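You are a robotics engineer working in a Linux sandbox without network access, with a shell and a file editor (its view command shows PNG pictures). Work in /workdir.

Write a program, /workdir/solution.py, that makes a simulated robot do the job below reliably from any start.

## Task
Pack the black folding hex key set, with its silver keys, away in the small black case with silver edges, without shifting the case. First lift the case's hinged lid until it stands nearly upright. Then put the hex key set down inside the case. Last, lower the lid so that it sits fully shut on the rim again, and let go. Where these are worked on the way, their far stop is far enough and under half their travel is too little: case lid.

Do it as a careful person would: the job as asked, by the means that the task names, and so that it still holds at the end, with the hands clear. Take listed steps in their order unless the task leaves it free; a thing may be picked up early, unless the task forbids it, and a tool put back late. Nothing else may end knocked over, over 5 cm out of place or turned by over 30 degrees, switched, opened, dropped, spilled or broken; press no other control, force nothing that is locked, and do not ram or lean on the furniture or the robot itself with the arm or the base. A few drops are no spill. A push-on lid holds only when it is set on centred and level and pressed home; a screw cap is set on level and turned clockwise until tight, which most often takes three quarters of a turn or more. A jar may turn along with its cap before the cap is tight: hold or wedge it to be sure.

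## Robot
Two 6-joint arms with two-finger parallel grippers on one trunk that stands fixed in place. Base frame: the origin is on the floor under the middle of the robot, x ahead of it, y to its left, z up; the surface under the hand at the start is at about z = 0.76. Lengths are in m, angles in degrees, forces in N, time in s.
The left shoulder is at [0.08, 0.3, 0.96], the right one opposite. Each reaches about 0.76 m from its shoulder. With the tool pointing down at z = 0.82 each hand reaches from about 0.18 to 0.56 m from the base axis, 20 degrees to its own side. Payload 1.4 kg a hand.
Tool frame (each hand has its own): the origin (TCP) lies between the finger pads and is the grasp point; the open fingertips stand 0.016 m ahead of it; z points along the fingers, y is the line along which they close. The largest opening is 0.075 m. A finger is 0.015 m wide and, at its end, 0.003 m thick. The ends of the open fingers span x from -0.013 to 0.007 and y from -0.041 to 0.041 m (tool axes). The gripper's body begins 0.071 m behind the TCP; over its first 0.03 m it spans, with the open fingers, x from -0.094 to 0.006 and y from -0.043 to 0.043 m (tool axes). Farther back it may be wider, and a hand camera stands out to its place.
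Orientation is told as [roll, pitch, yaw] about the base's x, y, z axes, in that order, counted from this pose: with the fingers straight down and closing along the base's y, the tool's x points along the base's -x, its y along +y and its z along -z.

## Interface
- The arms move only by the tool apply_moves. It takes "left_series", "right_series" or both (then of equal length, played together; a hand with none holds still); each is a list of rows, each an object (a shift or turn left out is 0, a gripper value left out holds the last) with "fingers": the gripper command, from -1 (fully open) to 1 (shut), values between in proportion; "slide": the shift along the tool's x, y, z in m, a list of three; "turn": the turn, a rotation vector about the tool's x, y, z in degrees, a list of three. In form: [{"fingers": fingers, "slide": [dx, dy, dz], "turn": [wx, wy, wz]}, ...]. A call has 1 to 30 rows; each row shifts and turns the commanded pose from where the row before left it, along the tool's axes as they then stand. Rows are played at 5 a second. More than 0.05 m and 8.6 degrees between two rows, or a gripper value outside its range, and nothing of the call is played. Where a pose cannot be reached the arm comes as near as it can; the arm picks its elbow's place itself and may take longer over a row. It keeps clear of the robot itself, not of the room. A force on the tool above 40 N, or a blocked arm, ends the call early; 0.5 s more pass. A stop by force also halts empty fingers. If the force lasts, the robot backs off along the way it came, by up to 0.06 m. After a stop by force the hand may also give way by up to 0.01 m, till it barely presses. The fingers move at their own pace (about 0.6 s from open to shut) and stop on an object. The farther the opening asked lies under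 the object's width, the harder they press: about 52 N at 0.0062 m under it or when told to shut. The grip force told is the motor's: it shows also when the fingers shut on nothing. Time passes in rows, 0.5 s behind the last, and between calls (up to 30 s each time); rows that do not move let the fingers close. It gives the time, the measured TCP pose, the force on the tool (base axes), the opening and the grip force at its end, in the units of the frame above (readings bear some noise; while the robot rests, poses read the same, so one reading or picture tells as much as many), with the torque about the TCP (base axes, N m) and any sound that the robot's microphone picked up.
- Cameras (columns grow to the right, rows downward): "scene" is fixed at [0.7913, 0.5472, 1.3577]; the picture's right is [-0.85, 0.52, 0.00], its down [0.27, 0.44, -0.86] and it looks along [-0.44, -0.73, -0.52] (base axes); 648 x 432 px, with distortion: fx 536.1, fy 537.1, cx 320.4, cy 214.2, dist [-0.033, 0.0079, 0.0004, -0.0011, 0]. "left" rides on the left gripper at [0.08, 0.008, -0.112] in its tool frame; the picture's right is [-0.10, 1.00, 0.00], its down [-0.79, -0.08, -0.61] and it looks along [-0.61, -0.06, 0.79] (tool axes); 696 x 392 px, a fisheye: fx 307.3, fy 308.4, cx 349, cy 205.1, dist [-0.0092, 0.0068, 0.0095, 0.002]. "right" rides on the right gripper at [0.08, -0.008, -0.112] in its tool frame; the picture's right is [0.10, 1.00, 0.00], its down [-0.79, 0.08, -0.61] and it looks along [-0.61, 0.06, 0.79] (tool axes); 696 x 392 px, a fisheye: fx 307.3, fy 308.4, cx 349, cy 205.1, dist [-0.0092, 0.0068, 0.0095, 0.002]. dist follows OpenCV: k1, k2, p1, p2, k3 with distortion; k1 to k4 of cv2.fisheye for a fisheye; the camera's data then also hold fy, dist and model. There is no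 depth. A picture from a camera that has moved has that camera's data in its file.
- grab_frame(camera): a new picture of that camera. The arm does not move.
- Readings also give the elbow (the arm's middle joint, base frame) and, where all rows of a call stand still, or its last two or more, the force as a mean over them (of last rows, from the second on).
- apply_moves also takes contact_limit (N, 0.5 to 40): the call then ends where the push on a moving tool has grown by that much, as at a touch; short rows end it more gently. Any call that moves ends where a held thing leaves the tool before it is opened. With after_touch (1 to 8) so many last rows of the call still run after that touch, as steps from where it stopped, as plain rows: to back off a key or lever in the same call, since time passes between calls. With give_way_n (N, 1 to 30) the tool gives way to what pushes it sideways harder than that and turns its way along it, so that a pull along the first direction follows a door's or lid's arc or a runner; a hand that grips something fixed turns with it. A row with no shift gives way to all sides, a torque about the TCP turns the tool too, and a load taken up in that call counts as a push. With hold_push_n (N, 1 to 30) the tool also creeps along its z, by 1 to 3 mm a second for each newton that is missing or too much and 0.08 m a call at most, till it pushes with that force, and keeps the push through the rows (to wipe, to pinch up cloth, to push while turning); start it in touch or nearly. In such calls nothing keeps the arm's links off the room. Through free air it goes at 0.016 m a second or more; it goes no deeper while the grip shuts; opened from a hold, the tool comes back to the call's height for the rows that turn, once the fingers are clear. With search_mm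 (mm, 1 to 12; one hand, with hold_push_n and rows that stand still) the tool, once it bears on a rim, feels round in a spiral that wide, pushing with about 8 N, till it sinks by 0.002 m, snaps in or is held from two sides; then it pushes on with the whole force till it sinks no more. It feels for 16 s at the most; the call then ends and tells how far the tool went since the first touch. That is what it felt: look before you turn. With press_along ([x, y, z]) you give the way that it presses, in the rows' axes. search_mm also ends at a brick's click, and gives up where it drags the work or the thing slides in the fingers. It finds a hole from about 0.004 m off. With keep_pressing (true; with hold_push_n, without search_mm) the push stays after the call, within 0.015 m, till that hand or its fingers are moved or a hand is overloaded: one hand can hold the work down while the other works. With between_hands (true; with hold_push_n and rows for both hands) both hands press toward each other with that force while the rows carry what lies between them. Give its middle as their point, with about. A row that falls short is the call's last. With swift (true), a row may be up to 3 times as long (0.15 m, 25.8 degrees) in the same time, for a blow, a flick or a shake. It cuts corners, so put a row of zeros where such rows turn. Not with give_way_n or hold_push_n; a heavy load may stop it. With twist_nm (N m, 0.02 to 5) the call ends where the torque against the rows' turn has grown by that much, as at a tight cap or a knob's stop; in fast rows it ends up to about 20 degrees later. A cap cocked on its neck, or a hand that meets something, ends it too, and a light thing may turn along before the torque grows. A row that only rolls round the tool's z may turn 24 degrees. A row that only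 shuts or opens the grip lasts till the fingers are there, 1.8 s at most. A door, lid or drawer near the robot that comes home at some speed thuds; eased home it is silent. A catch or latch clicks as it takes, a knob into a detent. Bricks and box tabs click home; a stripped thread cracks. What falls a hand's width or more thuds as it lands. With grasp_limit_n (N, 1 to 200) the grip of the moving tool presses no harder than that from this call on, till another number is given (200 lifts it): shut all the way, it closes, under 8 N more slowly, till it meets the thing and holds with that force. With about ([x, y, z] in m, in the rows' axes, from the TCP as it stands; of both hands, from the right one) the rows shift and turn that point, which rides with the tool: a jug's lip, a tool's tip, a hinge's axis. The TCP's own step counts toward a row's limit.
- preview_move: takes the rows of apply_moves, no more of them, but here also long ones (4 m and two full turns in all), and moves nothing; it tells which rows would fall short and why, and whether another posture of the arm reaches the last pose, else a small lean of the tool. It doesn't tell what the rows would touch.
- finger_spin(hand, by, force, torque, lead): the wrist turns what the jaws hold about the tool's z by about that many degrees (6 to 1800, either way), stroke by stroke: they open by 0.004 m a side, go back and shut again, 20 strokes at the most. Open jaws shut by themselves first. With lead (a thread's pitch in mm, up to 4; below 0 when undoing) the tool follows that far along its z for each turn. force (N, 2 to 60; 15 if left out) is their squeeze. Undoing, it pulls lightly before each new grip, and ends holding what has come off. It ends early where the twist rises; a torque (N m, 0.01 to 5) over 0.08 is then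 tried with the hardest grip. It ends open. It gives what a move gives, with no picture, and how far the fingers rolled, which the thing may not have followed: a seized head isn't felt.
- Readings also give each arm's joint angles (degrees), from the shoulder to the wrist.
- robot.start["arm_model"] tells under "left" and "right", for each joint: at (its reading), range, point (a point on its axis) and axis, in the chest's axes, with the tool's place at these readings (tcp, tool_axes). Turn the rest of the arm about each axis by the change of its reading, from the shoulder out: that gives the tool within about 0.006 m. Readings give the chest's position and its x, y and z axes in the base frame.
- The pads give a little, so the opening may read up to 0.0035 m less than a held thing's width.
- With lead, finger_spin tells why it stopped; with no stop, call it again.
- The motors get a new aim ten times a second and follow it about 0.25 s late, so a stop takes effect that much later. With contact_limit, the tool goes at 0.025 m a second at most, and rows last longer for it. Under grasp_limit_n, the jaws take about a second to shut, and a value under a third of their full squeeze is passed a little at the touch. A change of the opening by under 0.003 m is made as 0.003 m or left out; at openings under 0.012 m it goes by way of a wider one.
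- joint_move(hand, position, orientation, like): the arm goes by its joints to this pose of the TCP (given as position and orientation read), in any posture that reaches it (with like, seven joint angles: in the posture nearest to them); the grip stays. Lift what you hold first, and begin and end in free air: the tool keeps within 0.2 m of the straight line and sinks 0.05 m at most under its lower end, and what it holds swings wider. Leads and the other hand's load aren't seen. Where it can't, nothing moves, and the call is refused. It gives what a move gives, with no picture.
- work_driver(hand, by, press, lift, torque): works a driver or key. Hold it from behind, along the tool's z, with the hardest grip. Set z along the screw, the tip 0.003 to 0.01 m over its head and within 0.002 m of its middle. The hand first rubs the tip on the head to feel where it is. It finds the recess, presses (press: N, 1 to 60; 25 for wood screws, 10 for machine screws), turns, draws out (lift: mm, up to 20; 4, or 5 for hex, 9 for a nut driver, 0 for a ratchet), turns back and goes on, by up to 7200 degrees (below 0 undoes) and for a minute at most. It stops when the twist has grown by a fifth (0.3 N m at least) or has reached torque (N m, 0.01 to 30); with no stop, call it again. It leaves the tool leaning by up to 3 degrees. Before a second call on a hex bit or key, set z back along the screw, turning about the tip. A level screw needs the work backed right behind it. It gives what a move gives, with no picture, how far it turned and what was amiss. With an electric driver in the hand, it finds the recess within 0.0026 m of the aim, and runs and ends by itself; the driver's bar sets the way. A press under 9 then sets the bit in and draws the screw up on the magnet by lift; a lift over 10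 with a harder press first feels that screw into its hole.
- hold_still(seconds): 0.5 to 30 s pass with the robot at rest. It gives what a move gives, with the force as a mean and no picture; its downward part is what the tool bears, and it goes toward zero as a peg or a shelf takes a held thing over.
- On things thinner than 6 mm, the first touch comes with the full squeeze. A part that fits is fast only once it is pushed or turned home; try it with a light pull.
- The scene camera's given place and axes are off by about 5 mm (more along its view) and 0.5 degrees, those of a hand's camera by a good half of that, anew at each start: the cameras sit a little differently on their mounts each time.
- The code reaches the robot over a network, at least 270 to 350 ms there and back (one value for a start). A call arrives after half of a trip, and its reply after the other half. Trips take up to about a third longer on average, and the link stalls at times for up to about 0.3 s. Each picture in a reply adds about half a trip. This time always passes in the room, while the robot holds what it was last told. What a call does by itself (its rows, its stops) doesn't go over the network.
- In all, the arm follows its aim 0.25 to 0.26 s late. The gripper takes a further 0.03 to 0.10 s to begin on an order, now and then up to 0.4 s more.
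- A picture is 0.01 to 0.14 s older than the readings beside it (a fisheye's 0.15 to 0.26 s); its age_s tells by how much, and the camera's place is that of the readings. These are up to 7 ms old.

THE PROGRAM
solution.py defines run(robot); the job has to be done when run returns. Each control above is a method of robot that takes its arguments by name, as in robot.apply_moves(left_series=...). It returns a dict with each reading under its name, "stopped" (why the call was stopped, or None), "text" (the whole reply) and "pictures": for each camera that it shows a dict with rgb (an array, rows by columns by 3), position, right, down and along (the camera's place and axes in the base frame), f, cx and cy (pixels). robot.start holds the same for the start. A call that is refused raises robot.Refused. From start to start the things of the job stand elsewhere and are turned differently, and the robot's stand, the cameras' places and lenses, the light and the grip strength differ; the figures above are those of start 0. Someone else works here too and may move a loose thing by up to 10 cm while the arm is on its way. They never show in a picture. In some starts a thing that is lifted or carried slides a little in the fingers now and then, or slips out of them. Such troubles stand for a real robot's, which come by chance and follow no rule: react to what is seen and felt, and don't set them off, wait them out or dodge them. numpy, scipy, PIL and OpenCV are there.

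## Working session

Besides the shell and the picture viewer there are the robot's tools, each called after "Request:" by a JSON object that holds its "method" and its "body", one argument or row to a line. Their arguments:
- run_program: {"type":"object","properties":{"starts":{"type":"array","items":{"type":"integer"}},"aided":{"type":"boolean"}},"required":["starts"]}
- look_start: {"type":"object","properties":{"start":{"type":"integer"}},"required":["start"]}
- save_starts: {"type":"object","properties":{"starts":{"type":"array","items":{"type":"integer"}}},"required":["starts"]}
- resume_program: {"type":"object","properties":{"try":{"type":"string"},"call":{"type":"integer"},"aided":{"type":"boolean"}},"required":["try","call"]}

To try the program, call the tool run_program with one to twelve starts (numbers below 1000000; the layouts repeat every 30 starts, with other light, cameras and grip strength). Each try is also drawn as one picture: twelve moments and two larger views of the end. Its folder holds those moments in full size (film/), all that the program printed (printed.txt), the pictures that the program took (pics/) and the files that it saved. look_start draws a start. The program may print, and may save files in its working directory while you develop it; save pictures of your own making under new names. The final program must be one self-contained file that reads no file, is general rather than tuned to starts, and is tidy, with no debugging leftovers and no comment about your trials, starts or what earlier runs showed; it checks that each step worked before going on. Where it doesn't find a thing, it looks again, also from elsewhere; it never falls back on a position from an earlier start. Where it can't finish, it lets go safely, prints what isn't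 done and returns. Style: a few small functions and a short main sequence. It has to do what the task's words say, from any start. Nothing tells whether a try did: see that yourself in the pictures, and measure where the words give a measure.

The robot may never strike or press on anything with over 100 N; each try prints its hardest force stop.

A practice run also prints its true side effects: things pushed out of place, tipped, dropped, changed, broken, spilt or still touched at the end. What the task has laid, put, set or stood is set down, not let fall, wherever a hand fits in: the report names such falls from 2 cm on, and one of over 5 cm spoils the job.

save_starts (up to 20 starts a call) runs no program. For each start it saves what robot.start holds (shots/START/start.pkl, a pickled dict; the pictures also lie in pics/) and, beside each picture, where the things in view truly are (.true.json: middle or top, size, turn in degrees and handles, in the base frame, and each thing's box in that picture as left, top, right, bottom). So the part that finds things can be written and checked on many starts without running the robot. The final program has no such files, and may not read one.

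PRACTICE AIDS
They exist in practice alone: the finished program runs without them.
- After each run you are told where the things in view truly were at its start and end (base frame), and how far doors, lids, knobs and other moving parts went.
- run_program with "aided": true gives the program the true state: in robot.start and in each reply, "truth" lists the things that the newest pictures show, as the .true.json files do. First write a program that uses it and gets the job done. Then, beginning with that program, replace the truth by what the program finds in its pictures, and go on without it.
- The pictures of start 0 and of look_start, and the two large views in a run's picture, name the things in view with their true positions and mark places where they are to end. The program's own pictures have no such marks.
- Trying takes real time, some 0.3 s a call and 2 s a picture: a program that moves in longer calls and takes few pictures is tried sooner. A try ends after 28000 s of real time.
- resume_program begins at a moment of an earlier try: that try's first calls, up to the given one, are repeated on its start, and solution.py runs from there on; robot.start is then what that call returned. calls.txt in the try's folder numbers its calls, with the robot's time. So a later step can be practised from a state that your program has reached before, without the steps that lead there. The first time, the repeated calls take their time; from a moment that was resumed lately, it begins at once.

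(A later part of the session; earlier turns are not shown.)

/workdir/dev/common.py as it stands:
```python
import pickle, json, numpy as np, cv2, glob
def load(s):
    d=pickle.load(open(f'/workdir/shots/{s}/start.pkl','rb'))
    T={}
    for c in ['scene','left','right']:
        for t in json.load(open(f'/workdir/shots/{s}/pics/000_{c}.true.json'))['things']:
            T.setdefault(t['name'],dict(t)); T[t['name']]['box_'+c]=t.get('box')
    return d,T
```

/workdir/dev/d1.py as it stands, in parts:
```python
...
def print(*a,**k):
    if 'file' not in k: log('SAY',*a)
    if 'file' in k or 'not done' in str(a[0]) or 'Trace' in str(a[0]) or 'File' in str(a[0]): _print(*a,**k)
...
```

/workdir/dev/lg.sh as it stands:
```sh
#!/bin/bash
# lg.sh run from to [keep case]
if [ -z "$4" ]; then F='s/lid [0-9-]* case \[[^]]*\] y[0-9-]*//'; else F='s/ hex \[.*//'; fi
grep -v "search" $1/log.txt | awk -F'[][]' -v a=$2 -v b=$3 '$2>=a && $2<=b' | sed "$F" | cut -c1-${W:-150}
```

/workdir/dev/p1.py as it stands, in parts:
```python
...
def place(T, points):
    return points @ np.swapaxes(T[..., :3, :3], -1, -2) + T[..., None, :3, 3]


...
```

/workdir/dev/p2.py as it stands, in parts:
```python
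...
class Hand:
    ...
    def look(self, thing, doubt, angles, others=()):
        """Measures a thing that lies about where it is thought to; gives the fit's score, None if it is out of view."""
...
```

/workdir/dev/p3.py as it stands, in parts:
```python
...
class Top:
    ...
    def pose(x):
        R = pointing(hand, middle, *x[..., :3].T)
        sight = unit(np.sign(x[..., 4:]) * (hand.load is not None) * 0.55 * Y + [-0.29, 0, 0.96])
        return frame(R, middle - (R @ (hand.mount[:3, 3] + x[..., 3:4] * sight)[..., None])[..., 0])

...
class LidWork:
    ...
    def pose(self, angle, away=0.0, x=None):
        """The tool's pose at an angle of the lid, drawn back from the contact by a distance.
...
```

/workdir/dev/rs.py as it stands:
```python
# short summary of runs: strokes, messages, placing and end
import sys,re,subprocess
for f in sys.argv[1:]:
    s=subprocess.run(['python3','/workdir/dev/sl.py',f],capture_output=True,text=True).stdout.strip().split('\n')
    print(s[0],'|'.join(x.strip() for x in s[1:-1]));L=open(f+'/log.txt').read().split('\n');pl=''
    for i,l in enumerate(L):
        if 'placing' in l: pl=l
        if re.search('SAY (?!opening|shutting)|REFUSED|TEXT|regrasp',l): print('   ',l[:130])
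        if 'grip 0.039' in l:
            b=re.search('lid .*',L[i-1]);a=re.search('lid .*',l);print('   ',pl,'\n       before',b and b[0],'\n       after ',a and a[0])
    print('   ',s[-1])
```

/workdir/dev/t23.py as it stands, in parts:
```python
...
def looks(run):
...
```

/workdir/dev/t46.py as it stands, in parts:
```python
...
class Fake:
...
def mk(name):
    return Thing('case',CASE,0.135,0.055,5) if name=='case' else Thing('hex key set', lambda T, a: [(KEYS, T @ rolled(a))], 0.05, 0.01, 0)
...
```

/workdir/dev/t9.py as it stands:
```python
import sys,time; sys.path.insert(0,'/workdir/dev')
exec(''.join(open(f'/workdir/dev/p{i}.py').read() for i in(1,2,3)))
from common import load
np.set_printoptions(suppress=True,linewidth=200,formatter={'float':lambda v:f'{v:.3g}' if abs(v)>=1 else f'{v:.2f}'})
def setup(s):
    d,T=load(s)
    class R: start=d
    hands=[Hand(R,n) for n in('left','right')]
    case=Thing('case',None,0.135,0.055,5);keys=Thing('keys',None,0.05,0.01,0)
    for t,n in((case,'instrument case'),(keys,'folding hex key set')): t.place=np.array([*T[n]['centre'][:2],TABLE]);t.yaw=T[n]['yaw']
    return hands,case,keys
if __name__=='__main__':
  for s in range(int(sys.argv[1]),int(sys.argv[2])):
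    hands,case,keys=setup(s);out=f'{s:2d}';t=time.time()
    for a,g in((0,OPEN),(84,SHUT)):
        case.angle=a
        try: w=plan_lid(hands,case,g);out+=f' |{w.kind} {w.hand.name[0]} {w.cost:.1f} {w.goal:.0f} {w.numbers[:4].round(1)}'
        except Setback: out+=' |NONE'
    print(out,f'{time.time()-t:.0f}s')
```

Request:
{"method": "run_program", "body": {
  "starts": [152,158,159,160,170,173,175,178],
  "aided": true
}}

```text
start 152: the program ran to its end; ended at 332 s after 164 calls; force stops 0; side effects: none; picture: runs/034_start152/film.png
truly, at the start (base frame, m): case lid middle [0.641, -0.07, 0.861], turned to -0.0 degrees (shut 0.0, open 88.0); folding hex key set middle [0.443, -0.042, 0.77], turned -1.0 degrees; instrument case middle [0.641, -0.069, 0.805], turned 47.0 degrees; mode switch middle [0.491, -0.315, 0.823], slid to 0.0 (shut 0.0, open 0.016); cycle key middle [0.518, -0.286, 0.82], slid to -0.0 (shut 0.0, open 0.003); driver power switch middle [0.52, -0.345, 0.823], slid to 0.0 (shut 0.0, open 0.016); close key middle [0.541, -0.262, 0.82], slid to -0.0 (shut 0.0, open 0.003); claw driver middle [0.537, -0.297, 0.788], turned -135.0 degrees; steel base plate middle [0.39, -0.421, 0.766], turned -135.0 degrees; open key middle [0.564, -0.239, 0.82], slid to -0.0 (shut 0.0, open 0.003); printed wedge middle [0.347, -0.134, 0.764], turned -135.0 degrees; thickest hex key middle [0.446, -0.05, 0.779], turned to 3.8 degrees (shut 0.0, open 180.0); thick hex key middle [0.45, -0.043, 0.781], turned to 9.0 degrees (shut 0.0, open 180.0); thin hex key middle [0.454, -0.038, 0.782], turned to 13.0 degrees (shut 0.0, open 180.0); thinnest hex key middle [0.458, -0.034, 0.782], turned to 17.0 degrees (shut 0.0, open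 180.0); wooden test cylinder middle [0.689, -0.343, 0.815], turned -135.0 degrees
truly, at the end (base frame, m): case lid middle [0.641, -0.07, 0.861], turned to -0.0 degrees (shut 0.0, open 88.0); instrument case middle [0.641, -0.069, 0.805], turned 48.0 degrees; mode switch middle [0.491, -0.315, 0.823], slid to 0.0 (shut 0.0, open 0.016); cycle key middle [0.518, -0.286, 0.82], slid to -0.0 (shut 0.0, open 0.003); driver power switch middle [0.52, -0.345, 0.823], slid to 0.0 (shut 0.0, open 0.016); steel base plate middle [0.39, -0.421, 0.766], turned -135.0 degrees; printed wedge middle [0.347, -0.134, 0.764], turned -135.0 degrees; close key middle [0.541, -0.262, 0.82], slid to -0.0 (shut 0.0, open 0.003); claw driver middle [0.537, -0.297, 0.788], turned -135.0 degrees; open key middle [0.564, -0.239, 0.82], slid to -0.0 (shut 0.0, open 0.003); plain carton middle [0.449, -0.658, 1.02], turned -107.0 degrees; supply carton middle [0.458, -0.654, 0.894], turned -107.0 degrees; flat mailer middle [0.474, -0.576, 0.781], turned -107.0 degrees
truly, parts that move: case lid turns from 0 (shut) to 88 (open) degrees: -0 at the start, -0 to 88 on the way, -0 at the end; mode switch slides from 0 (shut) to 16 (open) mm: 0 at the start, 0 to 0 on the way, 0 at the end; cycle key slides from 0 (shut) to 3 (open) mm: -0 at the start, -0 to -0 on the way, -0 at the end; driver power switch slides from 0 (shut) to 16 (open) mm: 0 at the start, 0 to 0 on the way, 0 at the end; close key slides from 0 (shut) to 3 (open) mm: -0 at the start, -0 to -0 on the way, -0 at the end; open key slides from 0 (shut) to 3 (open) mm: -0 at the start, -0 to -0 on the way, -0 at the end; thickest hex key turns from 0 (shut) to 180 (open) degrees: 3.8 at the start, 0 to 3.8 on the way,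 -0 at the end; thick hex key turns from 0 (shut) to 180 (open) degrees: 9 at the start, 7.3 to 9 on the way, 7.3 at the end

start 158: the program ran to its end; ended at 414 s after 205 calls; force stops 0; side effects: none; picture: runs/034_start158/film.png
truly, at the start (base frame, m): case lid middle [0.728, 0.059, 0.861], turned to -0.0 degrees (shut 0.0, open 88.0); folding hex key set middle [0.554, -0.016, 0.77], turned 95.0 degrees; instrument case middle [0.728, 0.059, 0.805], turned 93.0 degrees; cycle key middle [0.482, -0.392, 0.82], slid to -0.0 (shut 0.0, open 0.003); mode switch middle [0.455, -0.421, 0.823], slid to 0.0 (shut 0.0, open 0.016); open key middle [0.529, -0.345, 0.82], slid to -0.0 (shut 0.0, open 0.003); printed wedge middle [0.312, -0.24, 0.764], turned -135.0 degrees; claw driver middle [0.502, -0.403, 0.788], turned -135.0 degrees; driver power switch middle [0.485, -0.451, 0.823], slid to 0.0 (shut 0.0, open 0.016); steel base plate middle [0.354, -0.527, 0.766], turned -135.0 degrees; wooden test cylinder middle [0.654, -0.449, 0.815], turned -135.0 degrees; thin hex key middle [0.549, -0.005, 0.782], turned to 13.0 degrees (shut 0.0, open 180.0); thick hex key middle [0.555, -0.008, 0.781], turned to 9.0 degrees (shut 0.0, open 180.0); thinnest hex key middle [0.544, -0.002, 0.782], turned to 17.0 degrees (shut 0.0, open 180.0); thickest hex key middle [0.561, -0.011, 0.779], turned to 3.8 degrees (shut 0.0, open 180.0); driver mains cord middle [0.702, -0.522, 0.917]
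truly, at the end (base frame, m): case lid middle [0.681, 0.125, 0.861], turned to -0.0 degrees (shut 0.0, open 88.0); instrument case middle [0.681, 0.125, 0.805], turned 89.0 degrees; printed wedge middle [0.312, -0.24, 0.764], turned -135.0 degrees; mode switch middle [0.455, -0.421, 0.823], slid to 0.0 (shut 0.0, open 0.016); cycle key middle [0.482, -0.392, 0.82], slid to -0.0 (shut 0.0, open 0.003); close key middle [0.506, -0.368, 0.82], slid to -0.0 (shut 0.0, open 0.003); driver power switch middle [0.485, -0.451, 0.823], slid to 0.0 (shut 0.0, open 0.016); open key middle [0.529, -0.345, 0.82], slid to -0.0 (shut 0.0, open 0.003); claw driver middle [0.502, -0.403, 0.788], turned -135.0 degrees; steel base plate middle [0.354, -0.527, 0.766], turned -135.0 degrees
truly, parts that move: case lid turns from 0 (shut) to 88 (open) degrees: -0 at the start, -0 to 76.4 on the way, -0 at the end; cycle key slides from 0 (shut) to 3 (open) mm: -0 at the start, -0 to -0 on the way, -0 at the end; mode switch slides from 0 (shut) to 16 (open) mm: 0 at the start, 0 to 0 on the way, 0 at the end; open key slides from 0 (shut) to 3 (open) mm: -0 at the start, -0 to -0 on the way, -0 at the end; driver power switch slides from 0 (shut) to 16 (open) mm: 0 at the start, 0 to 0 on the way, 0 at the end; thin hex key turns from 0 (shut) to 180 (open) degrees: 13 at the start, 12.1 to 13 on the way, 12.1 at the end; thick hex key turns from 0 (shut) to 180 (open) degrees: 9 at the start, 4.7 to 9 on the way, 4.7 at the end; thinnest hex key turns from 0 (shut) to 180 (open) degrees: 17 at the start, 16.7 to 17 on the way, 16.7 at the end

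start 159: the program ran to its end; ended at 329 s after 168 calls; force stops 0; side effects: none; picture: runs/034_start159/film.png
truly, at the start (base frame, m): case lid middle [0.611, -0.161, 0.861], turned to -0.0 degrees (shut 0.0, open 88.0); folding hex key set middle [0.663, 0.037, 0.77], turned -45.0 degrees; instrument case middle [0.611, -0.161, 0.805], turned 67.0 degrees; mode switch middle [0.491, -0.386, 0.823], slid to 0.0 (shut 0.0, open 0.016); cycle key middle [0.518, -0.356, 0.82], slid to -0.0 (shut 0.0, open 0.003); close key middle [0.541, -0.333, 0.82], slid to -0.0 (shut 0.0, open 0.003); printed wedge middle [0.347, -0.204, 0.764], turned -135.0 degrees; open key middle [0.564, -0.31, 0.82], slid to -0.0 (shut 0.0, open 0.003); claw driver middle [0.537, -0.368, 0.788], turned -135.0 degrees; steel base plate middle [0.39, -0.491, 0.766], turned -135.0 degrees; wooden test cylinder middle [0.689, -0.414, 0.815], turned -135.0 degrees; flat mailer middle [0.474, -0.647, 0.781], turned -107.0 degrees; socket middle [0.708, 0.1, 0.774], turned -135.0 degrees; driver mains cord middle [0.737, -0.487, 0.917]; thickest hex key middle [0.661, 0.029, 0.779], turned to 3.8 degrees (shut 0.0, open 180.0); thick hex key middle [0.668, 0.031, 0.781], turned to 9.0 degrees (shut 0.0, open 180.0)
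truly, at the end (base frame, m): case lid middle [0.606, -0.162, 0.861], turned to -0.0 degrees (shut 0.0, open 88.0); folding hex key set middle [0.602, -0.17, 0.775], turned -102.0 degrees; instrument case middle [0.606, -0.161, 0.805], turned 67.0 degrees; mode switch middle [0.491, -0.386, 0.823], slid to 0.0 (shut 0.0, open 0.016); printed wedge middle [0.347, -0.204, 0.764], turned -135.0 degrees; cycle key middle [0.518, -0.356, 0.82], slid to -0.0 (shut 0.0, open 0.003); close key middle [0.541, -0.333, 0.82], slid to -0.0 (shut 0.0, open 0.003); driver power switch middle [0.52, -0.416, 0.823], slid to 0.0 (shut 0.0, open 0.016); open key middle [0.564, -0.31, 0.82], slid to -0.0 (shut 0.0, open 0.003); steel base plate middle [0.39, -0.491, 0.766], turned -135.0 degrees; claw driver middle [0.537, -0.368, 0.788], turned -135.0 degrees
truly, parts that move: case lid turns from 0 (shut) to 88 (open) degrees: -0 at the start, -0 to 88 on the way, -0 at the end; mode switch slides from 0 (shut) to 16 (open) mm: 0 at the start, 0 to 0 on the way, 0 at the end; cycle key slides from 0 (shut) to 3 (open) mm: -0 at the start, -0 to -0 on the way, -0 at the end; close key slides from 0 (shut) to 3 (open) mm: -0 at the start, -0 to -0 on the way, -0 at the end; open key slides from 0 (shut) to 3 (open) mm: -0 at the start, -0 to -0 on the way, -0 at the end; thickest hex key turns from 0 (shut) to 180 (open) degrees: 3.8 at the start, 0.6 to 3.8 on the way, 0.8 at the end; thick hex key turns from 0 (shut) to 180 (open) degrees: 9 at the start, 1.3 to 9 on the way, 1.6 at the end; thin hex key turns from 0 (shut) to 180 (open) degrees: 13 at the start, 2.2 to 13 on the way, 2.3 at the end

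start 160: the program ran to its end; ended at 374 s after 185 calls; force stops 0; side effects: none; picture: runs/034_start160/film.png
truly, at the start (base frame, m): case lid middle [0.606, -0.124, 0.861], turned to -0.0 degrees (shut 0.0, open 88.0); folding hex key set middle [0.474, -0.072, 0.77], turned -57.0 degrees; instrument case middle [0.606, -0.124, 0.805], turned 71.0 degrees; mode switch middle [0.491, -0.386, 0.823], slid to 0.0 (shut 0.0, open 0.016); cycle key middle [0.518, -0.356, 0.82], slid to -0.0 (shut 0.0, open 0.003); close key middle [0.541, -0.333, 0.82], slid to -0.0 (shut 0.0, open 0.003); printed wedge middle [0.347, -0.204, 0.764], turned -135.0 degrees; open key middle [0.564, -0.31, 0.82], slid to -0.0 (shut 0.0, open 0.003); driver power switch middle [0.52, -0.416, 0.823], slid to 0.0 (shut 0.0, open 0.016); claw driver middle [0.537, -0.368, 0.788], turned -135.0 degrees; steel base plate middle [0.39, -0.491, 0.766], turned -135.0 degrees; thickest hex key middle [0.47, -0.079, 0.779], turned to 3.8 degrees (shut 0.0, open 180.0); thick hex key middle [0.477, -0.079, 0.781], turned to 9.0 degrees (shut 0.0, open 180.0); thin hex key middle [0.484, -0.079, 0.782], turned to 13.0 degrees (shut 0.0, open 180.0); thinnest hex key middle [0.489, -0.08, 0.782], turned to 17.0 degrees (shut 0.0, open 180.0); wooden test cylinder middle [0.689, -0.414, 0.815], turned -135.0 degrees
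truly, at the end (base frame, m): case lid middle [0.598, -0.125, 0.861], turned to -0.0 degrees (shut 0.0, open 88.0); folding hex key set middle [0.601, -0.135, 0.775], turned 69.0 degrees; instrument case middle [0.598, -0.125, 0.805], turned 69.0 degrees; mode switch middle [0.491, -0.386, 0.823], slid to 0.0 (shut 0.0, open 0.016); printed wedge middle [0.347, -0.204, 0.764], turned -135.0 degrees; cycle key middle [0.518, -0.356, 0.82], slid to -0.0 (shut 0.0, open 0.003); close key middle [0.541, -0.333, 0.82], slid to -0.0 (shut 0.0, open 0.003); driver power switch middle [0.52, -0.416, 0.823], slid to 0.0 (shut 0.0, open 0.016); open key middle [0.564, -0.31, 0.82], slid to -0.0 (shut 0.0, open 0.003); steel base plate middle [0.39, -0.491, 0.766], turned -135.0 degrees; claw driver middle [0.537, -0.368, 0.788], turned -135.0 degrees
truly, parts that move: case lid turns from 0 (shut) to 88 (open) degrees: -0 at the start, -0 to 88 on the way, -0 at the end; mode switch slides from 0 (shut) to 16 (open) mm: 0 at the start, 0 to 0 on the way, 0 at the end; cycle key slides from 0 (shut) to 3 (open) mm: -0 at the start, -0 to -0 on the way, -0 at the end; close key slides from 0 (shut) to 3 (open) mm: -0 at the start, -0 to -0 on the way, -0 at the end; open key slides from 0 (shut) to 3 (open) mm: -0 at the start, -0 to -0 on the way, -0 at the end; driver power switch slides from 0 (shut) to 16 (open) mm: 0 at the start, 0 to 0 on the way, 0 at the end; thickest hex key turns from 0 (shut) to 180 (open) degrees: 3.8 at the start, 0 to 3.8 on the way, -0 at the end; thick hex key turns from 0 (shut) to 180 (open) degrees: 9 at the start, 6.5 to 9 on the way, 6.5 at the end

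start 170: the program ran to its end; ended at 365 s after 173 calls; force stops 0; side effects: none; picture: runs/034_start170/film.png
truly, at the start (base frame, m): case lid middle [0.682, 0.116, 0.861], turned to -0.0 degrees (shut 0.0, open 88.0); folding hex key set middle [0.501, 0.076, 0.77], turned 6.0 degrees; instrument case middle [0.682, 0.117, 0.805], turned 62.0 degrees; mode switch middle [0.42, -0.315, 0.823], slid to 0.0 (shut 0.0, open 0.016); cycle key middle [0.447, -0.286, 0.82], slid to -0.0 (shut 0.0, open 0.003); driver power switch middle [0.45, -0.345, 0.823], slid to 0.0 (shut 0.0, open 0.016); close key middle [0.47, -0.262, 0.82], slid to -0.0 (shut 0.0, open 0.003); claw driver middle [0.467, -0.297, 0.788], turned -135.0 degrees; open key middle [0.494, -0.239, 0.82], slid to -0.0 (shut 0.0, open 0.003); steel base plate middle [0.319, -0.421, 0.766], turned -135.0 degrees; wooden test cylinder middle [0.619, -0.343, 0.815], turned -135.0 degrees; printed wedge middle [0.276, -0.134, 0.764], turned -135.0 degrees; thinnest hex key middle [0.515, 0.086, 0.782], turned to 17.0 degrees (shut 0.0, open 180.0); thin hex key middle [0.512, 0.081, 0.782], turned to 13.0 degrees (shut 0.0, open 180.0); thick hex key middle [0.509, 0.076, 0.781], turned to 9.0 degrees (shut 0.0, open 180.0); thickest hex key middle [0.506, 0.069, 0.779], turned to 3.8 degrees (shut 0.0, open 180.0)
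truly, at the end (base frame, m): case lid middle [0.679, 0.117, 0.861], turned to -0.0 degrees (shut 0.0, open 88.0); instrument case middle [0.679, 0.118, 0.805], turned 60.0 degrees; mode switch middle [0.42, -0.315, 0.823], slid to 0.0 (shut 0.0, open 0.016); cycle key middle [0.447, -0.286, 0.82], slid to -0.0 (shut 0.0, open 0.003); driver power switch middle [0.45, -0.345, 0.823], slid to 0.0 (shut 0.0, open 0.016); close key middle [0.47, -0.262, 0.82], slid to -0.0 (shut 0.0, open 0.003); open key middle [0.494, -0.239, 0.82], slid to -0.0 (shut 0.0, open 0.003); steel base plate middle [0.319, -0.421, 0.766], turned -135.0 degrees; claw driver middle [0.467, -0.297, 0.788], turned -135.0 degrees; printed wedge middle [0.276, -0.134, 0.764], turned -135.0 degrees; plain carton middle [0.378, -0.658, 1.02], turned -107.0 degrees; supply carton middle [0.388, -0.654, 0.894], turned -107.0 degrees; wooden test cylinder middle [0.619, -0.343, 0.815], turned -135.0 degrees; flat mailer middle [0.403, -0.576, 0.781], turned -107.0 degrees; driver mains cord middle [0.667, -0.416, 0.917]
truly, parts that move: case lid turns from 0 (shut) to 88 (open) degrees: -0 at the start, -0 to 88 on the way, -0 at the end; mode switch slides from 0 (shut) to 16 (open) mm: 0 at the start, 0 to 0 on the way, 0 at the end; cycle key slides from 0 (shut) to 3 (open) mm: -0 at the start, -0 to -0 on the way, -0 at the end; driver power switch slides from 0 (shut) to 16 (open) mm: 0 at the start, 0 to 0 on the way, 0 at the end; close key slides from 0 (shut) to 3 (open) mm: -0 at the start, -0 to -0 on the way, -0 at the end; open key slides from 0 (shut) to 3 (open) mm: -0 at the start, -0 to -0 on the way, -0 at the end; thinnest hex key turns from 0 (shut) to 180 (open) degrees: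 17 at the start, 16.7 to 17 on the way, 16.7 at the end; thin hex key turns from 0 (shut) to 180 (open) degrees: 13 at the start, 12.4 to 13 on the way, 12.4 at the end

start 173: the program ran to its end; ended at 336 s after 173 calls; force stops 0; side effects: none; picture: runs/034_start173/film.png
truly, at the start (base frame, m): case lid middle [0.73, 0.079, 0.861], turned to -0.0 degrees (shut 0.0, open 88.0); folding hex key set middle [0.653, 0.165, 0.77], turned 42.0 degrees; instrument case middle [0.73, 0.079, 0.805], turned 60.0 degrees; mode switch middle [0.455, -0.351, 0.823], slid to 0.0 (shut 0.0, open 0.016); cycle key middle [0.482, -0.321, 0.82], slid to -0.0 (shut 0.0, open 0.003); close key middle [0.506, -0.298, 0.82], slid to -0.0 (shut 0.0, open 0.003); claw driver middle [0.502, -0.332, 0.788], turned -135.0 degrees; open key middle [0.529, -0.274, 0.82], slid to -0.0 (shut 0.0, open 0.003); printed wedge middle [0.312, -0.169, 0.764], turned -135.0 degrees; steel base plate middle [0.354, -0.456, 0.766], turned -135.0 degrees; wooden test cylinder middle [0.654, -0.378, 0.815], turned -135.0 degrees; thinnest hex key middle [0.658, 0.181, 0.782], turned to 17.0 degrees (shut 0.0, open 180.0); thin hex key middle [0.658, 0.176, 0.782], turned to 13.0 degrees (shut 0.0, open 180.0); thick hex key middle [0.659, 0.169, 0.781], turned to 9.0 degrees (shut 0.0, open 180.0); thickest hex key middle [0.66, 0.162, 0.779], turned to 3.8 degrees (shut 0.0, open 180.0); flat mailer middle [0.439, -0.612, 0.781], turned -107.0 degrees
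truly, at the end (base frame, m): case lid middle [0.72, 0.082, 0.861], turned to -0.0 degrees (shut 0.0, open 88.0); instrument case middle [0.72, 0.082, 0.805], turned 57.0 degrees; mode switch middle [0.455, -0.351, 0.823], slid to 0.0 (shut 0.0, open 0.016); cycle key middle [0.482, -0.321, 0.82], slid to -0.0 (shut 0.0, open 0.003); driver power switch middle [0.485, -0.38, 0.823], slid to 0.0 (shut 0.0, open 0.016); close key middle [0.506, -0.298, 0.82], slid to -0.0 (shut 0.0, open 0.003); open key middle [0.529, -0.274, 0.82], slid to -0.0 (shut 0.0, open 0.003); steel base plate middle [0.354, -0.456, 0.766], turned -135.0 degrees; claw driver middle [0.502, -0.332, 0.788], turned -135.0 degrees; plain carton middle [0.413, -0.694, 1.02], turned -107.0 degrees; supply carton middle [0.423, -0.689, 0.894], turned -107.0 degrees
truly, parts that move: case lid turns from 0 (shut) to 88 (open) degrees: -0 at the start, -0 to 81 on the way, -0 at the end; mode switch slides from 0 (shut) to 16 (open) mm: 0 at the start, 0 to 0 on the way, 0 at the end; cycle key slides from 0 (shut) to 3 (open) mm: -0 at the start, -0 to -0 on the way, -0 at the end; close key slides from 0 (shut) to 3 (open) mm: -0 at the start, -0 to -0 on the way, -0 at the end; open key slides from 0 (shut) to 3 (open) mm: -0 at the start, -0 to -0 on the way, -0 at the end; thinnest hex key turns from 0 (shut) to 180 (open) degrees: 17 at the start, 3.8 to 17.1 on the way, 3.8 at the end; thin hex key turns from 0 (shut) to 180 (open) degrees: 13 at the start, 1.1 to 13.1 on the way, 1.3 at the end; thick hex key turns from 0 (shut) to 180 (open) degrees: 9 at the start, 1.5 to 9.1 on the way, 1.8 at the end

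start 175: the program ran to its end; ended at 391 s after 197 calls; force stops 0; side effects: none; picture: runs/034_start175/film.png
truly, at the start (base frame, m): case lid middle [0.65, 0.025, 0.861], turned to -0.0 degrees (shut 0.0, open 88.0); folding hex key set middle [0.503, -0.042, 0.77], turned -147.0 degrees; instrument case middle [0.65, 0.025, 0.805], turned 89.0 degrees; mode switch middle [0.526, -0.351, 0.823], slid to 0.0 (shut 0.0, open 0.016); cycle key middle [0.553, -0.321, 0.82], slid to -0.0 (shut 0.0, open 0.003); printed wedge middle [0.383, -0.169, 0.764], turned -135.0 degrees; driver power switch middle [0.556, -0.38, 0.823], slid to 0.0 (shut 0.0, open 0.016); close key middle [0.576, -0.298, 0.82], slid to -0.0 (shut 0.0, open 0.003); steel base plate middle [0.425, -0.456, 0.766], turned -135.0 degrees; claw driver middle [0.573, -0.332, 0.788], turned -135.0 degrees; open key middle [0.6, -0.274, 0.82], slid to -0.0 (shut 0.0, open 0.003); thinnest hex key middle [0.495, -0.057, 0.782], turned to 17.0 degrees (shut 0.0, open 180.0); thin hex key middle [0.496, -0.052, 0.782], turned to 13.0 degrees (shut 0.0, open 180.0); thick hex key middle [0.496, -0.045, 0.781], turned to 9.0 degrees (shut 0.0, open 180.0); thickest hex key middle [0.496, -0.038, 0.779], turned to 3.8 degrees (shut 0.0, open 180.0); wooden test cylinder middle [0.725, -0.378, 0.815], turned -135.0 degrees
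truly, at the end (base frame, m): case lid middle [0.61, -0.056, 0.861], turned to -0.0 degrees (shut 0.0, open 88.0); folding hex key set middle [0.613, -0.068, 0.775], turned -78.0 degrees; instrument case middle [0.61, -0.056, 0.805], turned 87.0 degrees; mode switch middle [0.526, -0.351, 0.823], slid to 0.0 (shut 0.0, open 0.016); printed wedge middle [0.383, -0.169, 0.764], turned -135.0 degrees; cycle key middle [0.553, -0.321, 0.82], slid to -0.0 (shut 0.0, open 0.003); steel base plate middle [0.425, -0.456, 0.766], turned -135.0 degrees; driver power switch middle [0.556, -0.38, 0.823], slid to 0.0 (shut 0.0, open 0.016); close key middle [0.576, -0.298, 0.82], slid to -0.0 (shut 0.0, open 0.003); claw driver middle [0.573, -0.332, 0.788], turned -135.0 degrees; open key middle [0.6, -0.274, 0.82], slid to -0.0 (shut 0.0, open 0.003); plain carton middle [0.484, -0.694, 1.02], turned -107.0 degrees
truly, parts that move: case lid turns from 0 (shut) to 88 (open) degrees: -0 at the start, -0 to 86.1 on the way, -0 at the end; mode switch slides from 0 (shut) to 16 (open) mm: 0 at the start, 0 to 0 on the way, 0 at the end; cycle key slides from 0 (shut) to 3 (open) mm: -0 at the start, -0 to -0 on the way, -0 at the end; driver power switch slides from 0 (shut) to 16 (open) mm: 0 at the start, 0 to 0 on the way, 0 at the end; close key slides from 0 (shut) to 3 (open) mm: -0 at the start, -0 to -0 on the way, -0 at the end; open key slides from 0 (shut) to 3 (open) mm: -0 at the start, -0 to -0 on the way, -0 at the end; thinnest hex key turns from 0 (shut) to 180 (open) degrees: 17 at the start, 16.4 to 17 on the way, 16.4 at the end; thin hex key turns from 0 (shut) to 180 (open) degrees: 13 at the start, 12 to 13 on the way, 12 at the end

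start 178: the program ran to its end; ended at 454 s after 215 calls; force stops 0; side effects: none; picture: runs/034_start178/film.png
truly, at the start (base frame, m): case lid middle [0.677, 0.029, 0.861], turned to -0.0 degrees (shut 0.0, open 88.0); folding hex key set middle [0.718, 0.211, 0.77], turned -73.0 degrees; instrument case middle [0.677, 0.029, 0.805], turned 39.0 degrees; mode switch middle [0.491, -0.386, 0.823], slid to 0.0 (shut 0.0, open 0.016); cycle key middle [0.518, -0.356, 0.82], slid to -0.0 (shut 0.0, open 0.003); close key middle [0.541, -0.333, 0.82], slid to -0.0 (shut 0.0, open 0.003); printed wedge middle [0.347, -0.204, 0.764], turned -135.0 degrees; open key middle [0.564, -0.31, 0.82], slid to -0.0 (shut 0.0, open 0.003); driver power switch middle [0.52, -0.416, 0.823], slid to 0.0 (shut 0.0, open 0.016); claw driver middle [0.537, -0.368, 0.788], turned -135.0 degrees; steel base plate middle [0.39, -0.491, 0.766], turned -135.0 degrees; wooden test cylinder middle [0.689, -0.414, 0.815], turned -135.0 degrees; thickest hex key middle [0.713, 0.205, 0.779], turned to 3.8 degrees (shut 0.0, open 180.0); thick hex key middle [0.72, 0.203, 0.781], turned to 9.0 degrees (shut 0.0, open 180.0); thin hex key middle [0.726, 0.201, 0.782], turned to 13.0 degrees (shut 0.0, open 180.0); thinnest hex key middle [0.731, 0.199, 0.782], turned to 17.0 degrees (shut 0.0, open 180.0)
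truly, at the end (base frame, m): case lid middle [0.67, 0.026, 0.861], turned to -0.0 degrees (shut 0.0, open 88.0); instrument case middle [0.67, 0.026, 0.805], turned 38.0 degrees; printed wedge middle [0.347, -0.204, 0.764], turned -135.0 degrees; mode switch middle [0.491, -0.386, 0.823], slid to 0.0 (shut 0.0, open 0.016); cycle key middle [0.518, -0.356, 0.82], slid to -0.0 (shut 0.0, open 0.003); close key middle [0.541, -0.333, 0.82], slid to -0.0 (shut 0.0, open 0.003); driver power switch middle [0.52, -0.416, 0.823], slid to 0.0 (shut 0.0, open 0.016); open key middle [0.564, -0.31, 0.82], slid to -0.0 (shut 0.0, open 0.003); steel base plate middle [0.39, -0.491, 0.766], turned -135.0 degrees; claw driver middle [0.537, -0.368, 0.788], turned -135.0 degrees
truly, parts that move: case lid turns from 0 (shut) to 88 (open) degrees: -0 at the start, -0 to 87.9 on the way, -0 at the end; mode switch slides from 0 (shut) to 16 (open) mm: 0 at the start, 0 to 0 on the way, 0 at the end; cycle key slides from 0 (shut) to 3 (open) mm: -0 at the start, -0 to -0 on the way, -0 at the end; close key slides from 0 (shut) to 3 (open) mm: -0 at the start, -0 to -0 on the way, -0 at the end; open key slides from 0 (shut) to 3 (open) mm: -0 at the start, -0 to -0 on the way, -0 at the end; driver power switch slides from 0 (shut) to 16 (open) mm: 0 at the start, 0 to 0 on the way, 0 at the end; thickest hex key turns from 0 (shut) to 180 (open) degrees: 3.8 at the start, 0 to 3.8 on the way, 0.8 at the end; thick hex key turns from 0 (shut) to 180 (open) degrees: 9 at the start, 7 to 9 on the way, 7 at the end
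```

```bash
cd /workdir; python3 dev/rs.py runs/034_* | cut -c1-330; cd dev; python3 t59.py 34
```

```text
== runs/034_start152 5 draw r p-56 s0.3 g86 -0->65 d[-1.  1.] y1 z0 [the held thing left the tool]|36 lift r p4 s0.0 g86 65->88 d[0. 0.] y0 z0|123 push l p44 s-0.1 g-3 88->-0 d[0. 0.] y0 z0
    [112] placing [0.9 -40.6 6.1 -3.2 -3.7] low 31 mid [-3.2 -3.7 69.5] 
       before lid 88 case [-0.7 0.7 0.0] y1 hex [-3.0 -4.1 69.0] y1 t40 
       after  lid 88 case [0.0 0.0 0.0] y1 hex [7.7 -1.1 15.0] y-2 t0
    [164] end lid -0 case [0.0 0.0 0.0] y1 hex [7.7 -1.1 15.0] y-2 t0
== runs/034_start158 5 draw l p-83 s-0.0 g86 -0->-0 d[63. 35.] y-1 z0 [the case was not clearly seen from close]|16 draw l p-82 s-0.0 g86 -0->-0 d[ 1. -0.] y1 z0 [the fingers missed the tab]|37 draw l p-66 s0.2 g86 -0->76 d[5. 9.] y-4 z0|166 push l p43 s0.0 g-3 76->-0 d[0. 0.] y0 z0
    [84] regrasp 37.5 left [8.0 36.9 -0.9 -1.2 2.1 -52.6 -58.4 129.7]
    [102] SAY putting the hex key set in: stopped in row 7 (right hand): the held thing left the tool; the commanded pose is now the m
    [106] regrasp 38.8 left [13.8 35.1 -0.5 -2.4 1.2 -45.6 -44.1 107.6]
    [157] placing [1.2 42.5 -14.8 3.1 -7.4] low 113 mid [3.1 -7.4 153.6] 
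       before lid 76 case [68.4 43.5 0.0] y-4 hex [5.1 -5.9 151.0] y-1 t48 
       after  lid 76 case [68.4 43.5 0.0] y-4 hex [-7.9 -6.1 15.0] y12 t0
    [205] end lid -0 case [68.4 43.5 0.0] y-4 hex [-6.9 -6.1 15.0] y12 t0
== runs/034_start159 5 draw r p-44 s0.4 g86 -0->78 d[-2.  4.] y0 z0 [the held thing left the tool]|39 lift r p12 s0.5 g86 78->88 d[0. 0.] y0 z0|125 push r p36 s0.0 g-3 88->-0 d[0. 0.] y0 z0
    [66] regrasp 42.3 left [-12.1 -42.7 0.8 2.6 -3.3 -250.0 -121.7 -124.2]
    [115] placing [204.4 -43.4 6.3 13.3 -1.9] low 151 mid [13.3 -1.9 190.3] 
       before lid 88 case [-1.6 3.7 0.0] y0 hex [14.7 -1.4 188.0] y-156 t44 
       after  lid 88 case [-2.0 4.6 0.0] y0 hex [-8.5 -0.4 15.0] y-169 t179
    [168] end lid -0 case [-2.0 4.6 0.0] y0 hex [-9.8 0.2 15.0] y-169 t179
== runs/034_start160 5 draw r p-49 s0.4 g86 -0->77 d[-3.  4.] y-1 z0 [the held thing left the tool]|35 lift r p13 s0.0 g86 77->88 d[0. 0.] y0 z0|144 push r p37 s-0.0 g-3 88->-0 d[0. 0.] y0 z0
    [61] regrasp 18.1 left [8.3 -36.7 0.5 -0.5 -0.6 -42.6 -36.8 -114.7]
    [106] SAY putting the hex key set in: the case was not clearly seen from close by
    [132] placing [0.3 9.8 0.7 -7.1 -5.9] low 64 mid [-7.1 -5.9 81.7] 
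       before lid 88 case [-2.6 4.4 0.0] y-1 hex [-6.8 -4.6 85.0] y1 t8 
       after  lid 88 case [-2.3 6.6 1.0] y-1 hex [-8.0 -7.2 16.0] y1 t2
    [185] end lid -0 case [-3.6 7.2 0.0] y-2 hex [-8.3 -6.4 15.0] y0 t0
== runs/034_start170 5 draw l p-54 s0.3 g86 -0->77 d[-0.  3.] y-2 z0 [the held thing left the tool]|38 lift r p3 s0.6 g86 77->88 d[0. 0.] y0 z0|130 push l p38 s0.0 g-3 88->-0 d[0. 0.] y1 z0
    [65] regrasp 28.8 left [12.7 36.6 -0.0 0.5 1.4 29.9 -157.7 98.5]
    [69] SAY putting the hex key set in: the hex key set stands the other way round
    [71] regrasp 30.6 left [2.4 -35.0 0.1 -1.6 1.1 12.5 -142.5 -76.4]
    [119] placing [-5.5 -31.6 4.6 -10.6 -4.9] low 82 mid [-10.6 -4.9 115.7] 
       before lid 88 case [-0.5 3.1 0.0] y-2 hex [-13.6 -4.4 112.0] y-5 t32 
       after  lid 88 case [-0.5 3.1 0.0] y-3 hex [2.4 -7.9 20.0] y3 t90
    [173] end lid -0 case [-0.5 3.1 0.0] y-2 hex [2.3 -7.9 20.0] y2 t90
== runs/034_start173 5 draw l p-74 s0.1 g86 -0->59 d[-2.  3.] y-2 z1 [the held thing left the tool]|37 draw l p-72 s0.3 g86 59->81 d[1. 3.] y0 z2|134 push l p30 s0.0 g-3 78->-0 d[0. 0.] y0 z0
    [71] regrasp 33.2 left [-19.7 -37.0 0.1 -7.0 -0.4 -102.6 -159.3 -31.3]
    [95] REFUSED joint_move it found no way there; nothing moved
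    [123] placing [-16.1 50.0 -164.9 11.3 -3.5] low 113 mid [11.3 -3.5 156.7] 
       before lid 81 case [-0.8 5.3 0.0] y-2 hex [9.5 -5.8 161.0] y-15 t123 
       after  lid 78 case [-2.4 10.2 0.0] y-3 hex [-13.6 0.7 15.0] y3 t179
    [173] end lid -0 case [-2.4 10.2 0.0] y-3 hex [-13.6 0.7 15.0] y3 t179
== runs/034_start175 5 draw r p-61 s0.2 g86 -0->73 d[-81.  35.] y-2 z0 [the held thing left the tool]|37 draw r p-78 s0.2 g86 73->77 d[-1.  3.] y2 z2|65 draw l p-78 s0.3 g86 77->80 d[0. 1.] y-2 z0|156 push r p44 s-0.0 g-3 86->-0 d[0. 0.] y0 z0
    [92] regrasp 29.0 right [17.1 33.1 -0.3 1.6 -0.2 -49.8 -43.3 -109.7]
    [143] placing [181.4 14.6 5.3 -12.6 -11.8] low 105 mid [-12.6 -11.8 127.6] 
       before lid 84 case [-81.7 38.6 0.0] y-2 hex [-12.6 -8.7 118.0] y-178 t12 
       after  lid 86 case [-81.7 38.6 0.0] y-2 hex [-10.8 -3.6 15.0] y-165 t0
    [197] end lid -0 case [-81.7 38.6 0.0] y-2 hex [-11.8 -3.6 15.0] y-165 t0
== runs/034_start178 5 draw l p-59 s0.3 g86 -0->59 d[-7.  1.] y0 z0 [the held thing left the tool]|36 lift r p6 s0.0 g86 59->80 d[0. 0.] y-1 z4|60 lift r p5 s0.1 g86 80->88 d[0. 0.] y0 z0|175 push l p38 s-0.0 g-3 88->-0 d[0. 0.] y0 z0
    [82] regrasp 18.9 left [-33.9 -45.6 0.5 12.0 9.9 -203.8 -300.0 -43.9]
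    [167] placing [5.1 -45.6 3.9 -14.6 -3.9] low 24 mid [-14.6 -3.9 64.2] 
       before lid 88 case [-6.6 1.4 0.0] y-1 hex [-15.3 -3.3 67.0] y6 t48 
       after  lid 88 case [-7.3 2.1 0.0] y-1 hex [2.5 3.2 20.0] y5 t90
    [215] end lid -0 case [-7.3 2.1 0.0] y-1 hex [2.5 3.2 20.0] y5 t90
034_start152 L2 pad 19 (64, 'r', 'load', 142)
034_start158 L8 sock 16 (6, 'l', 'gap34', 126)
034_start160 L10 pad 15 (65, 'r', 'load', 124)
034_start173 L23 sock 6 (51, 'l', 'gap48', 1)
034_start175 L25 pad 20 (71, 'r', 'load', 126)
```

```bash
cd /workdir/dev; export OMP_NUM_THREADS=1 OPENBLAS_NUM_THREADS=1
ls ../runs/034_start158/pics | head -80 | tr '\n' ' '; cat > t64.py <<'E'
from t46 import *
import t9
for run in sys.argv[1:]:
  for r,d,h in looks(run):
    name,p,yaw,a=r['thing']
    if name!='case' or r['doubt']<0.01 or r['truth']['case lid']['now']<45 or h.load is not None: continue
    h.robot=Fake(d,h.name);o=[]
    for a0 in (60,70,77,84):
        th=mk(name);th.place,th.yaw,th.angle,th.only_spotted=p,yaw,a,False
        q=copy.copy(h).look(th,r['doubt'],[a0],[]);o.append(f'{th.angle:.1f}/{q:.2f}')
    print(run[8:],r['n'],'true',r['truth']['case lid']['now'],f"got {r['after'][2]:.1f}",*o,'cam',(place(inv(th.pose),(h.pose()@h.mount)[:3,3])[0]*1e3).round())
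E
python3 t64.py ../runs/034_start{158,173,175,170,178,152} ../runs/033_start128
```

```text
000_left.json 000_left.png 000_right.json 000_right.png 000_scene.json 000_scene.png 003_scene.json 003_scene.png 004_scene.json 004_scene.png 005_scene.json 005_scene.png 009_left.json 009_left.png 017_left.json 017_left.png 027_left.json 027_left.png 036_left.json 036_left.png 039_left.json 039_left.png 054_left.json 054_left.png 063_left.json 063_left.png 067_left.json 067_left.png 104_left.json 104_left.png 107_scene.json 107_scene.png 111_right.json 111_right.png 116_right.json 116_right.png 120_right.json 120_right.png 123_right.json 123_right.png 132_scene.json 132_scene.png 133_scene.json 133_scene.png 138_left.json 138_left.png 142_left.json 142_left.png 147_left.json 147_left.png 151_left.json 151_left.png 159_left.json 159_left.png 165_left.json 165_left.png 167_left.json 167_left.png 174_left.json 174_left.png 177_left.json 177_left.png 181_left.json 181_left.png 183_left.json 183_left.png 187_left.json 187_left.png 190_left.json 190_left.png 199_scene.json 199_scene.png 203_left.json 203_left.png 209_left.json 209_left.png 212_left.json 212_left.png 240_left.json 240_left.png 034_start158 82 true 76.1 got 79.8 70.8/0.75 74.9/0.80 76.7/0.81 79.6/0.82 cam [132 228 220]
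034_start158 170 true 76.1 got 74.9 75.5/0.76 76.0/0.76 76.6/0.75 77.5/0.73 cam [151 160 286]
034_start173 43 true 58.7 got 60.6 61.4/0.89 63.7/0.86 65.7/0.85 67.5/0.84 cam [-137 215 199]
034_start173 69 true 81.0 got 83.7 76.0/0.77 79.8/0.83 81.4/0.85 83.4/0.86 cam [-154 230 210]
034_start173 138 true 78.5 got 78.6 78.8/0.86 79.1/0.86 79.2/0.85 79.4/0.85 cam [161 191 256]
034_start175 43 true 72.7 got 76.0 72.3/0.77 73.3/0.78 74.3/0.78 76.0/0.78 cam [-156 208 226]
034_start175 65 true 76.8 got 80.0 74.7/0.74 76.3/0.76 77.2/0.76 80.0/0.75 cam [-151 228 214]
034_start175 69 true 76.8 got 79.6 77.1/0.80 79.7/0.81 81.3/0.80 83.5/0.79 cam [148 223 228]
034_start175 90 true 79.6 got 83.5 72.0/0.65 77.6/0.73 79.0/0.74 83.3/0.75 cam [151 217 231]
034_start175 160 true 86.1 got 83.6 82.9/0.73 83.7/0.73 84.3/0.73 85.0/0.73 cam [138 207 254]
034_start170 42 true 76.8 got 75.1 75.6/0.83 75.8/0.82 75.9/0.82 76.0/0.82 cam [-173 117 291]
034_start170 63 true 88.0 got 85.8 85.4/0.79 85.5/0.79 85.7/0.79 85.8/0.79 cam [-191 127 292]
034_start170 134 true 88.0 got 86.6 86.6/0.82 86.8/0.82 86.9/0.82 87.1/0.82 cam [-155 172 284]
034_start178 40 true 59.1 got 58.3 58.1/0.81 58.3/0.81 58.4/0.81 58.6/0.81 cam [-199 30 282]
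034_start178 60 true 79.9 got 79.4 79.1/0.74 79.3/0.74 79.4/0.74 79.6/0.74 cam [-212 46 296]
034_start178 64 true 79.9 got 79.5 79.0/0.73 79.2/0.73 79.3/0.73 79.5/0.73 cam [-204 43 302]
034_start178 80 true 87.9 got 87.8 87.1/0.77 87.5/0.79 87.7/0.80 87.9/0.80 cam [-211 45 297]
034_start178 179 true 87.9 got 87.3 87.4/0.80 87.5/0.79 87.7/0.79 87.8/0.79 cam [-167 154 288]
034_start152 42 true 64.6 got 63.5 64.1/0.78 64.4/0.77 64.6/0.77 64.8/0.76 cam [-188 69 294]
034_start152 60 true 88.0 got 87.4 86.0/0.28 87.4/0.69 87.6/0.69 87.8/0.69 cam [-195 81 302]
034_start152 126 true 88.0 got 88.6 86.4/0.63 86.8/0.64 87.1/0.64 88.8/0.69 cam [143 183 280]
033_start128 95 true 76.5 got 78.7 68.1/0.64 73.1/0.72 75.6/0.74 78.7/0.73 cam [134 226 224]
033_start128 99 true 76.5 got 80.9 74.8/0.83 77.4/0.87 78.8/0.88 80.8/0.87 cam [-162 222 217]
033_start128 120 true 78.5 got 82.7 75.6/0.81 78.5/0.85 80.6/0.88 82.7/0.88 cam [-147 234 217]
033_start128 211 true 80.0 got 80.8 79.3/0.75 80.8/0.76 82.2/0.76 83.9/0.74 cam [-145 212 237]
```

```bash
cd /workdir; dev/lg.sh runs/034_start175 36 90 k; dev/lg.sh runs/034_start173 43 69 k
```

```text
[36] STOP stopped in row 9 (right hand): the held thing left the tool; the commanded pose is now the measured one
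[36] SAY opening the lid: stopped in row 9 (right hand): the held thing left the tool; the commanded pose is now the measured one
[37]   move [-0.4 2.0 -1.2] 0.0 [2.2 0.9 -2.2] lid 73 case [-80.6 34.6 0.0] y-2
[37] plan draw right 3.5 86.0 [0.4 -78.2 0.0 0.2 1.0 9.0]
[38] r grip 0.075 {} -> 0.075 lid 73 case [-80.6 34.6 0.0] y-2
[41] r travel [19.0 16.0 84.0 18.0 13.0 -5.0] [0.0 -0.7 0.7 -0.5 -0.0 0.1] 
[43] r case 12 q0.78 [-2.4 -0.2 -0.0 -1.0 -0.1 0.1 -0.2 -8.0] a76.0 lid 73 case [-80.6 34.6 0.0] y-2
[44] r grip 0.034 {} -> 0.0334 lid 73 case [-80.6 34.6 0.0] y-2
[47] r travel [32.0 20.0 100.0 -34.0 -32.0 12.0] [-0.2 -0.6 -0.1 0.1 0.1 0.1] 
[48]   move [-0.6 -1.2 -1.8] 33.4 [-0.3 -0.1 3.5] lid 73 case [-80.6 34.6 0.0] y-2
[50] r case 3 out of view lid 73 case [-80.6 34.6 0.0] y-2
[51]   move [-0.1 0.2 -0.4] 33.4 [-0.6 0.1 1.8] lid 73 case [-80.6 34.6 0.0] y-2
[53] r case 3 q0.86 [-0.4 -2.3 -0.4 -0.1 -0.1 0.1 -0.3 0.1] a76.1 lid 73 case [-80.6 34.6 0.0] y-2
[54]   move [-1.2 -0.1 -0.2] 33.4 [0.7 0.1 1.4] lid 73 case [-80.6 34.6 0.0] y-2
[55]   move [1.1 0.7 2.7] 33.6 [-1.7 0.4 3.1] lid 72 case [-80.6 34.6 0.0] y-2
[56] r grip 0 {'force': 4.5} -> 0.02 lid 71 case [-80.6 34.6 0.0] y-1
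[57]   move [1.8 2.1 2.4] 19.8 [4.4 1.4 -0.8] lid 73 case [-80.7 37.6 1.0] y-1
[58]   move [0.9 2.1 3.7] 19.8 [4.7 2.4 -0.9] lid 73 case [-80.7 39.6 2.0] y0
[59] r grip 0.034 {} -> 0.0339 lid 77 case [-81.7 37.6 0.0] y0
[60]   move [0.5 -2.3 -5.2] 33.9 [-1.0 -0.5 -3.0] lid 77 case [-81.7 37.6 0.0] y0
[63] r travel [22.0 9.0 95.0 10.0 8.0 -7.0] [-0.0 -0.6 0.7 -0.4 0.1 0.2] 
[65] r case 12 q0.76 [-4.8 0.8 0.2 1.1 0.1 0.2 0.7 6.3] a76.3 lid 77 case [-81.7 37.6 0.0] y0
[65] plan draw left 3.6 86.0 [-0.6 -78.4 0.0 0.3 1.0 9.0]
[65] l grip 0.075 {} -> 0.075 lid 77 case [-81.7 37.6 0.0] y0
[67] l travel [-33.0 27.0 70.0 24.0 -1.0 1.0] [0.0 -0.8 0.9 -0.6 0.2 -0.2] 
[69] l case 12 q0.81 [0.5 0.0 -3.4 0.1 3.5 -0.1 0.0 9.6] a79.6 lid 77 case [-81.7 37.6 0.0] y0
[70] l grip 0.034 {} -> 0.0342 lid 77 case [-81.7 37.6 0.0] y0
[73] l travel [-50.0 43.0 67.0 -24.0 48.0 -11.0] [-0.1 -0.6 0.6 0.0 -0.3 -0.1] 
[74]   move [-0.2 0.5 -4.7] 34.2 [-2.1 2.2 1.5] lid 77 case [-81.7 37.6 0.0] y0
[76] l case 3 out of view lid 77 case [-81.7 37.6 0.0] y0
[77]   move [0.3 0.5 -2.1] 34.2 [-1.9 1.5 0.6] lid 77 case [-81.7 37.6 0.0] y0
[79] l case 3 out of view lid 77 case [-81.7 37.6 0.0] y0
[80]   move [-0.1 -0.6 0.9] 34.2 [-2.8 2.1 1.5] lid 77 case [-81.7 37.6 0.0] y0
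[81]   move [0.4 -0.9 3.0] 34.2 [-0.7 0.0 1.1] lid 77 case [-81.7 37.6 0.0] y0
[82] l grip 0 {'force': 4.5} -> 0.02 lid 76 case [-81.7 37.6 0.0] y0
[83]   move [0.5 -1.8 3.1] 19.8 [5.5 -5.5 -1.3] lid 80 case [-81.7 38.6 0.0] y-2
[84] l grip 0.034 {} -> 0.0339 lid 80 case [-81.7 38.6 0.0] y-2
[85]   move [0.2 0.5 -1.2] 33.9 [3.3 -3.3 -3.3] lid 80 case [-81.7 38.6 0.0] y-2
[88] l travel [-33.0 23.0 75.0 19.0 -2.0 1.0] [0.0 -0.7 -0.0 -0.4 0.3 -0.3] 
[90] l case 12 q0.75 [-2.1 -1.2 -2.7 -1.1 -0.2 0.5 -0.1 -0.5] a83.5 lid 80 case [-81.7 38.6 0.0] y-2
[90] pickplan right 34.6 [27.5 26.1 -0.4 1.0 0.0 182.2 30.8 8.4 -9.1 -7.4]
[43] l case 12 q0.89 [-8.4 1.0 -2.9 -1.5 -0.3 0.9 0.2 5.6] a60.6 lid 59 case [-1.5 2.6 0.0] y-2
[44] l grip 0.034 {} -> 0.0343 lid 59 case [-1.5 2.6 0.0] y-2
[47] l travel [-17.0 48.0 52.0 -5.0 -16.0 2.0] [0.2 -1.1 -0.0 0.4 0.1 0.1] 
[48]   move [-1.8 1.0 -2.9] 34.3 [-4.1 1.8 1.3] lid 59 case [-1.5 2.6 0.0] y-2
[50] l case 3 out of view lid 59 case [-1.5 2.6 0.0] y-2
[51]   move [0.4 0.8 -1.0] 34.3 [0.2 -0.2 2.7] lid 59 case [-1.5 2.6 0.0] y-2
[53] l case 3 out of view lid 59 case [-1.5 2.6 0.0] y-2
[55]   move [0.0 -0.3 0.4] 34.3 [13.2 -3.7 -1.5] lid 59 case [-1.5 2.6 0.0] y-2
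[56]   move [1.4 0.0 4.3] 34.3 [0.3 -0.3 1.3] lid 58 case [-1.5 2.6 0.0] y-2
[57] l grip 0 {'force': 4.5} -> 0.0199 lid 58 case [-0.6 3.1 0.0] y-2
[58]   move [2.8 0.0 1.5] 19.9 [6.8 -2.4 -0.5] lid 60 case [-1.1 4.0 0.0] y-2
[59]   move [2.1 0.5 2.5] 19.9 [7.1 -2.2 -1.5] lid 64 case [-0.8 5.3 1.0] y-2
[60]   move [1.2 0.9 2.4] 19.9 [6.9 -1.5 -0.7] lid 67 case [-1.3 6.2 1.0] y-2
[61]   move [1.1 -0.1 1.9] 19.9 [7.0 -1.7 -1.8] lid 74 case [-1.3 6.2 1.0] y-2
[62]   move [-0.0 0.2 3.8] 19.9 [5.7 -1.2 -1.2] lid 77 case [-0.9 7.6 2.0] y-2
[63] l grip 0.034 {} -> 0.0339 lid 81 case [-0.8 5.3 0.0] y-2
[64]   move [-3.1 -1.0 -8.2] 33.9 [5.1 -2.5 -3.6] lid 81 case [-0.8 5.3 0.0] y-2
[67] l travel [-28.0 39.0 55.0 27.0 21.0 -21.0] [-0.1 -0.9 0.3 -0.2 -0.1 0.1] 
[69] l case 12 q0.87 [-1.8 -1.4 -1.6 -0.4 -0.2 0.0 -0.1 -0.3] a83.7 lid 81 case [-0.8 5.3 0.0] y-2
[69] pickplan left 44.3 [-35.4 -34.3 -1.0 -2.2 0.0 -12.1 49.9 -164.9 9.1 1.1]
```

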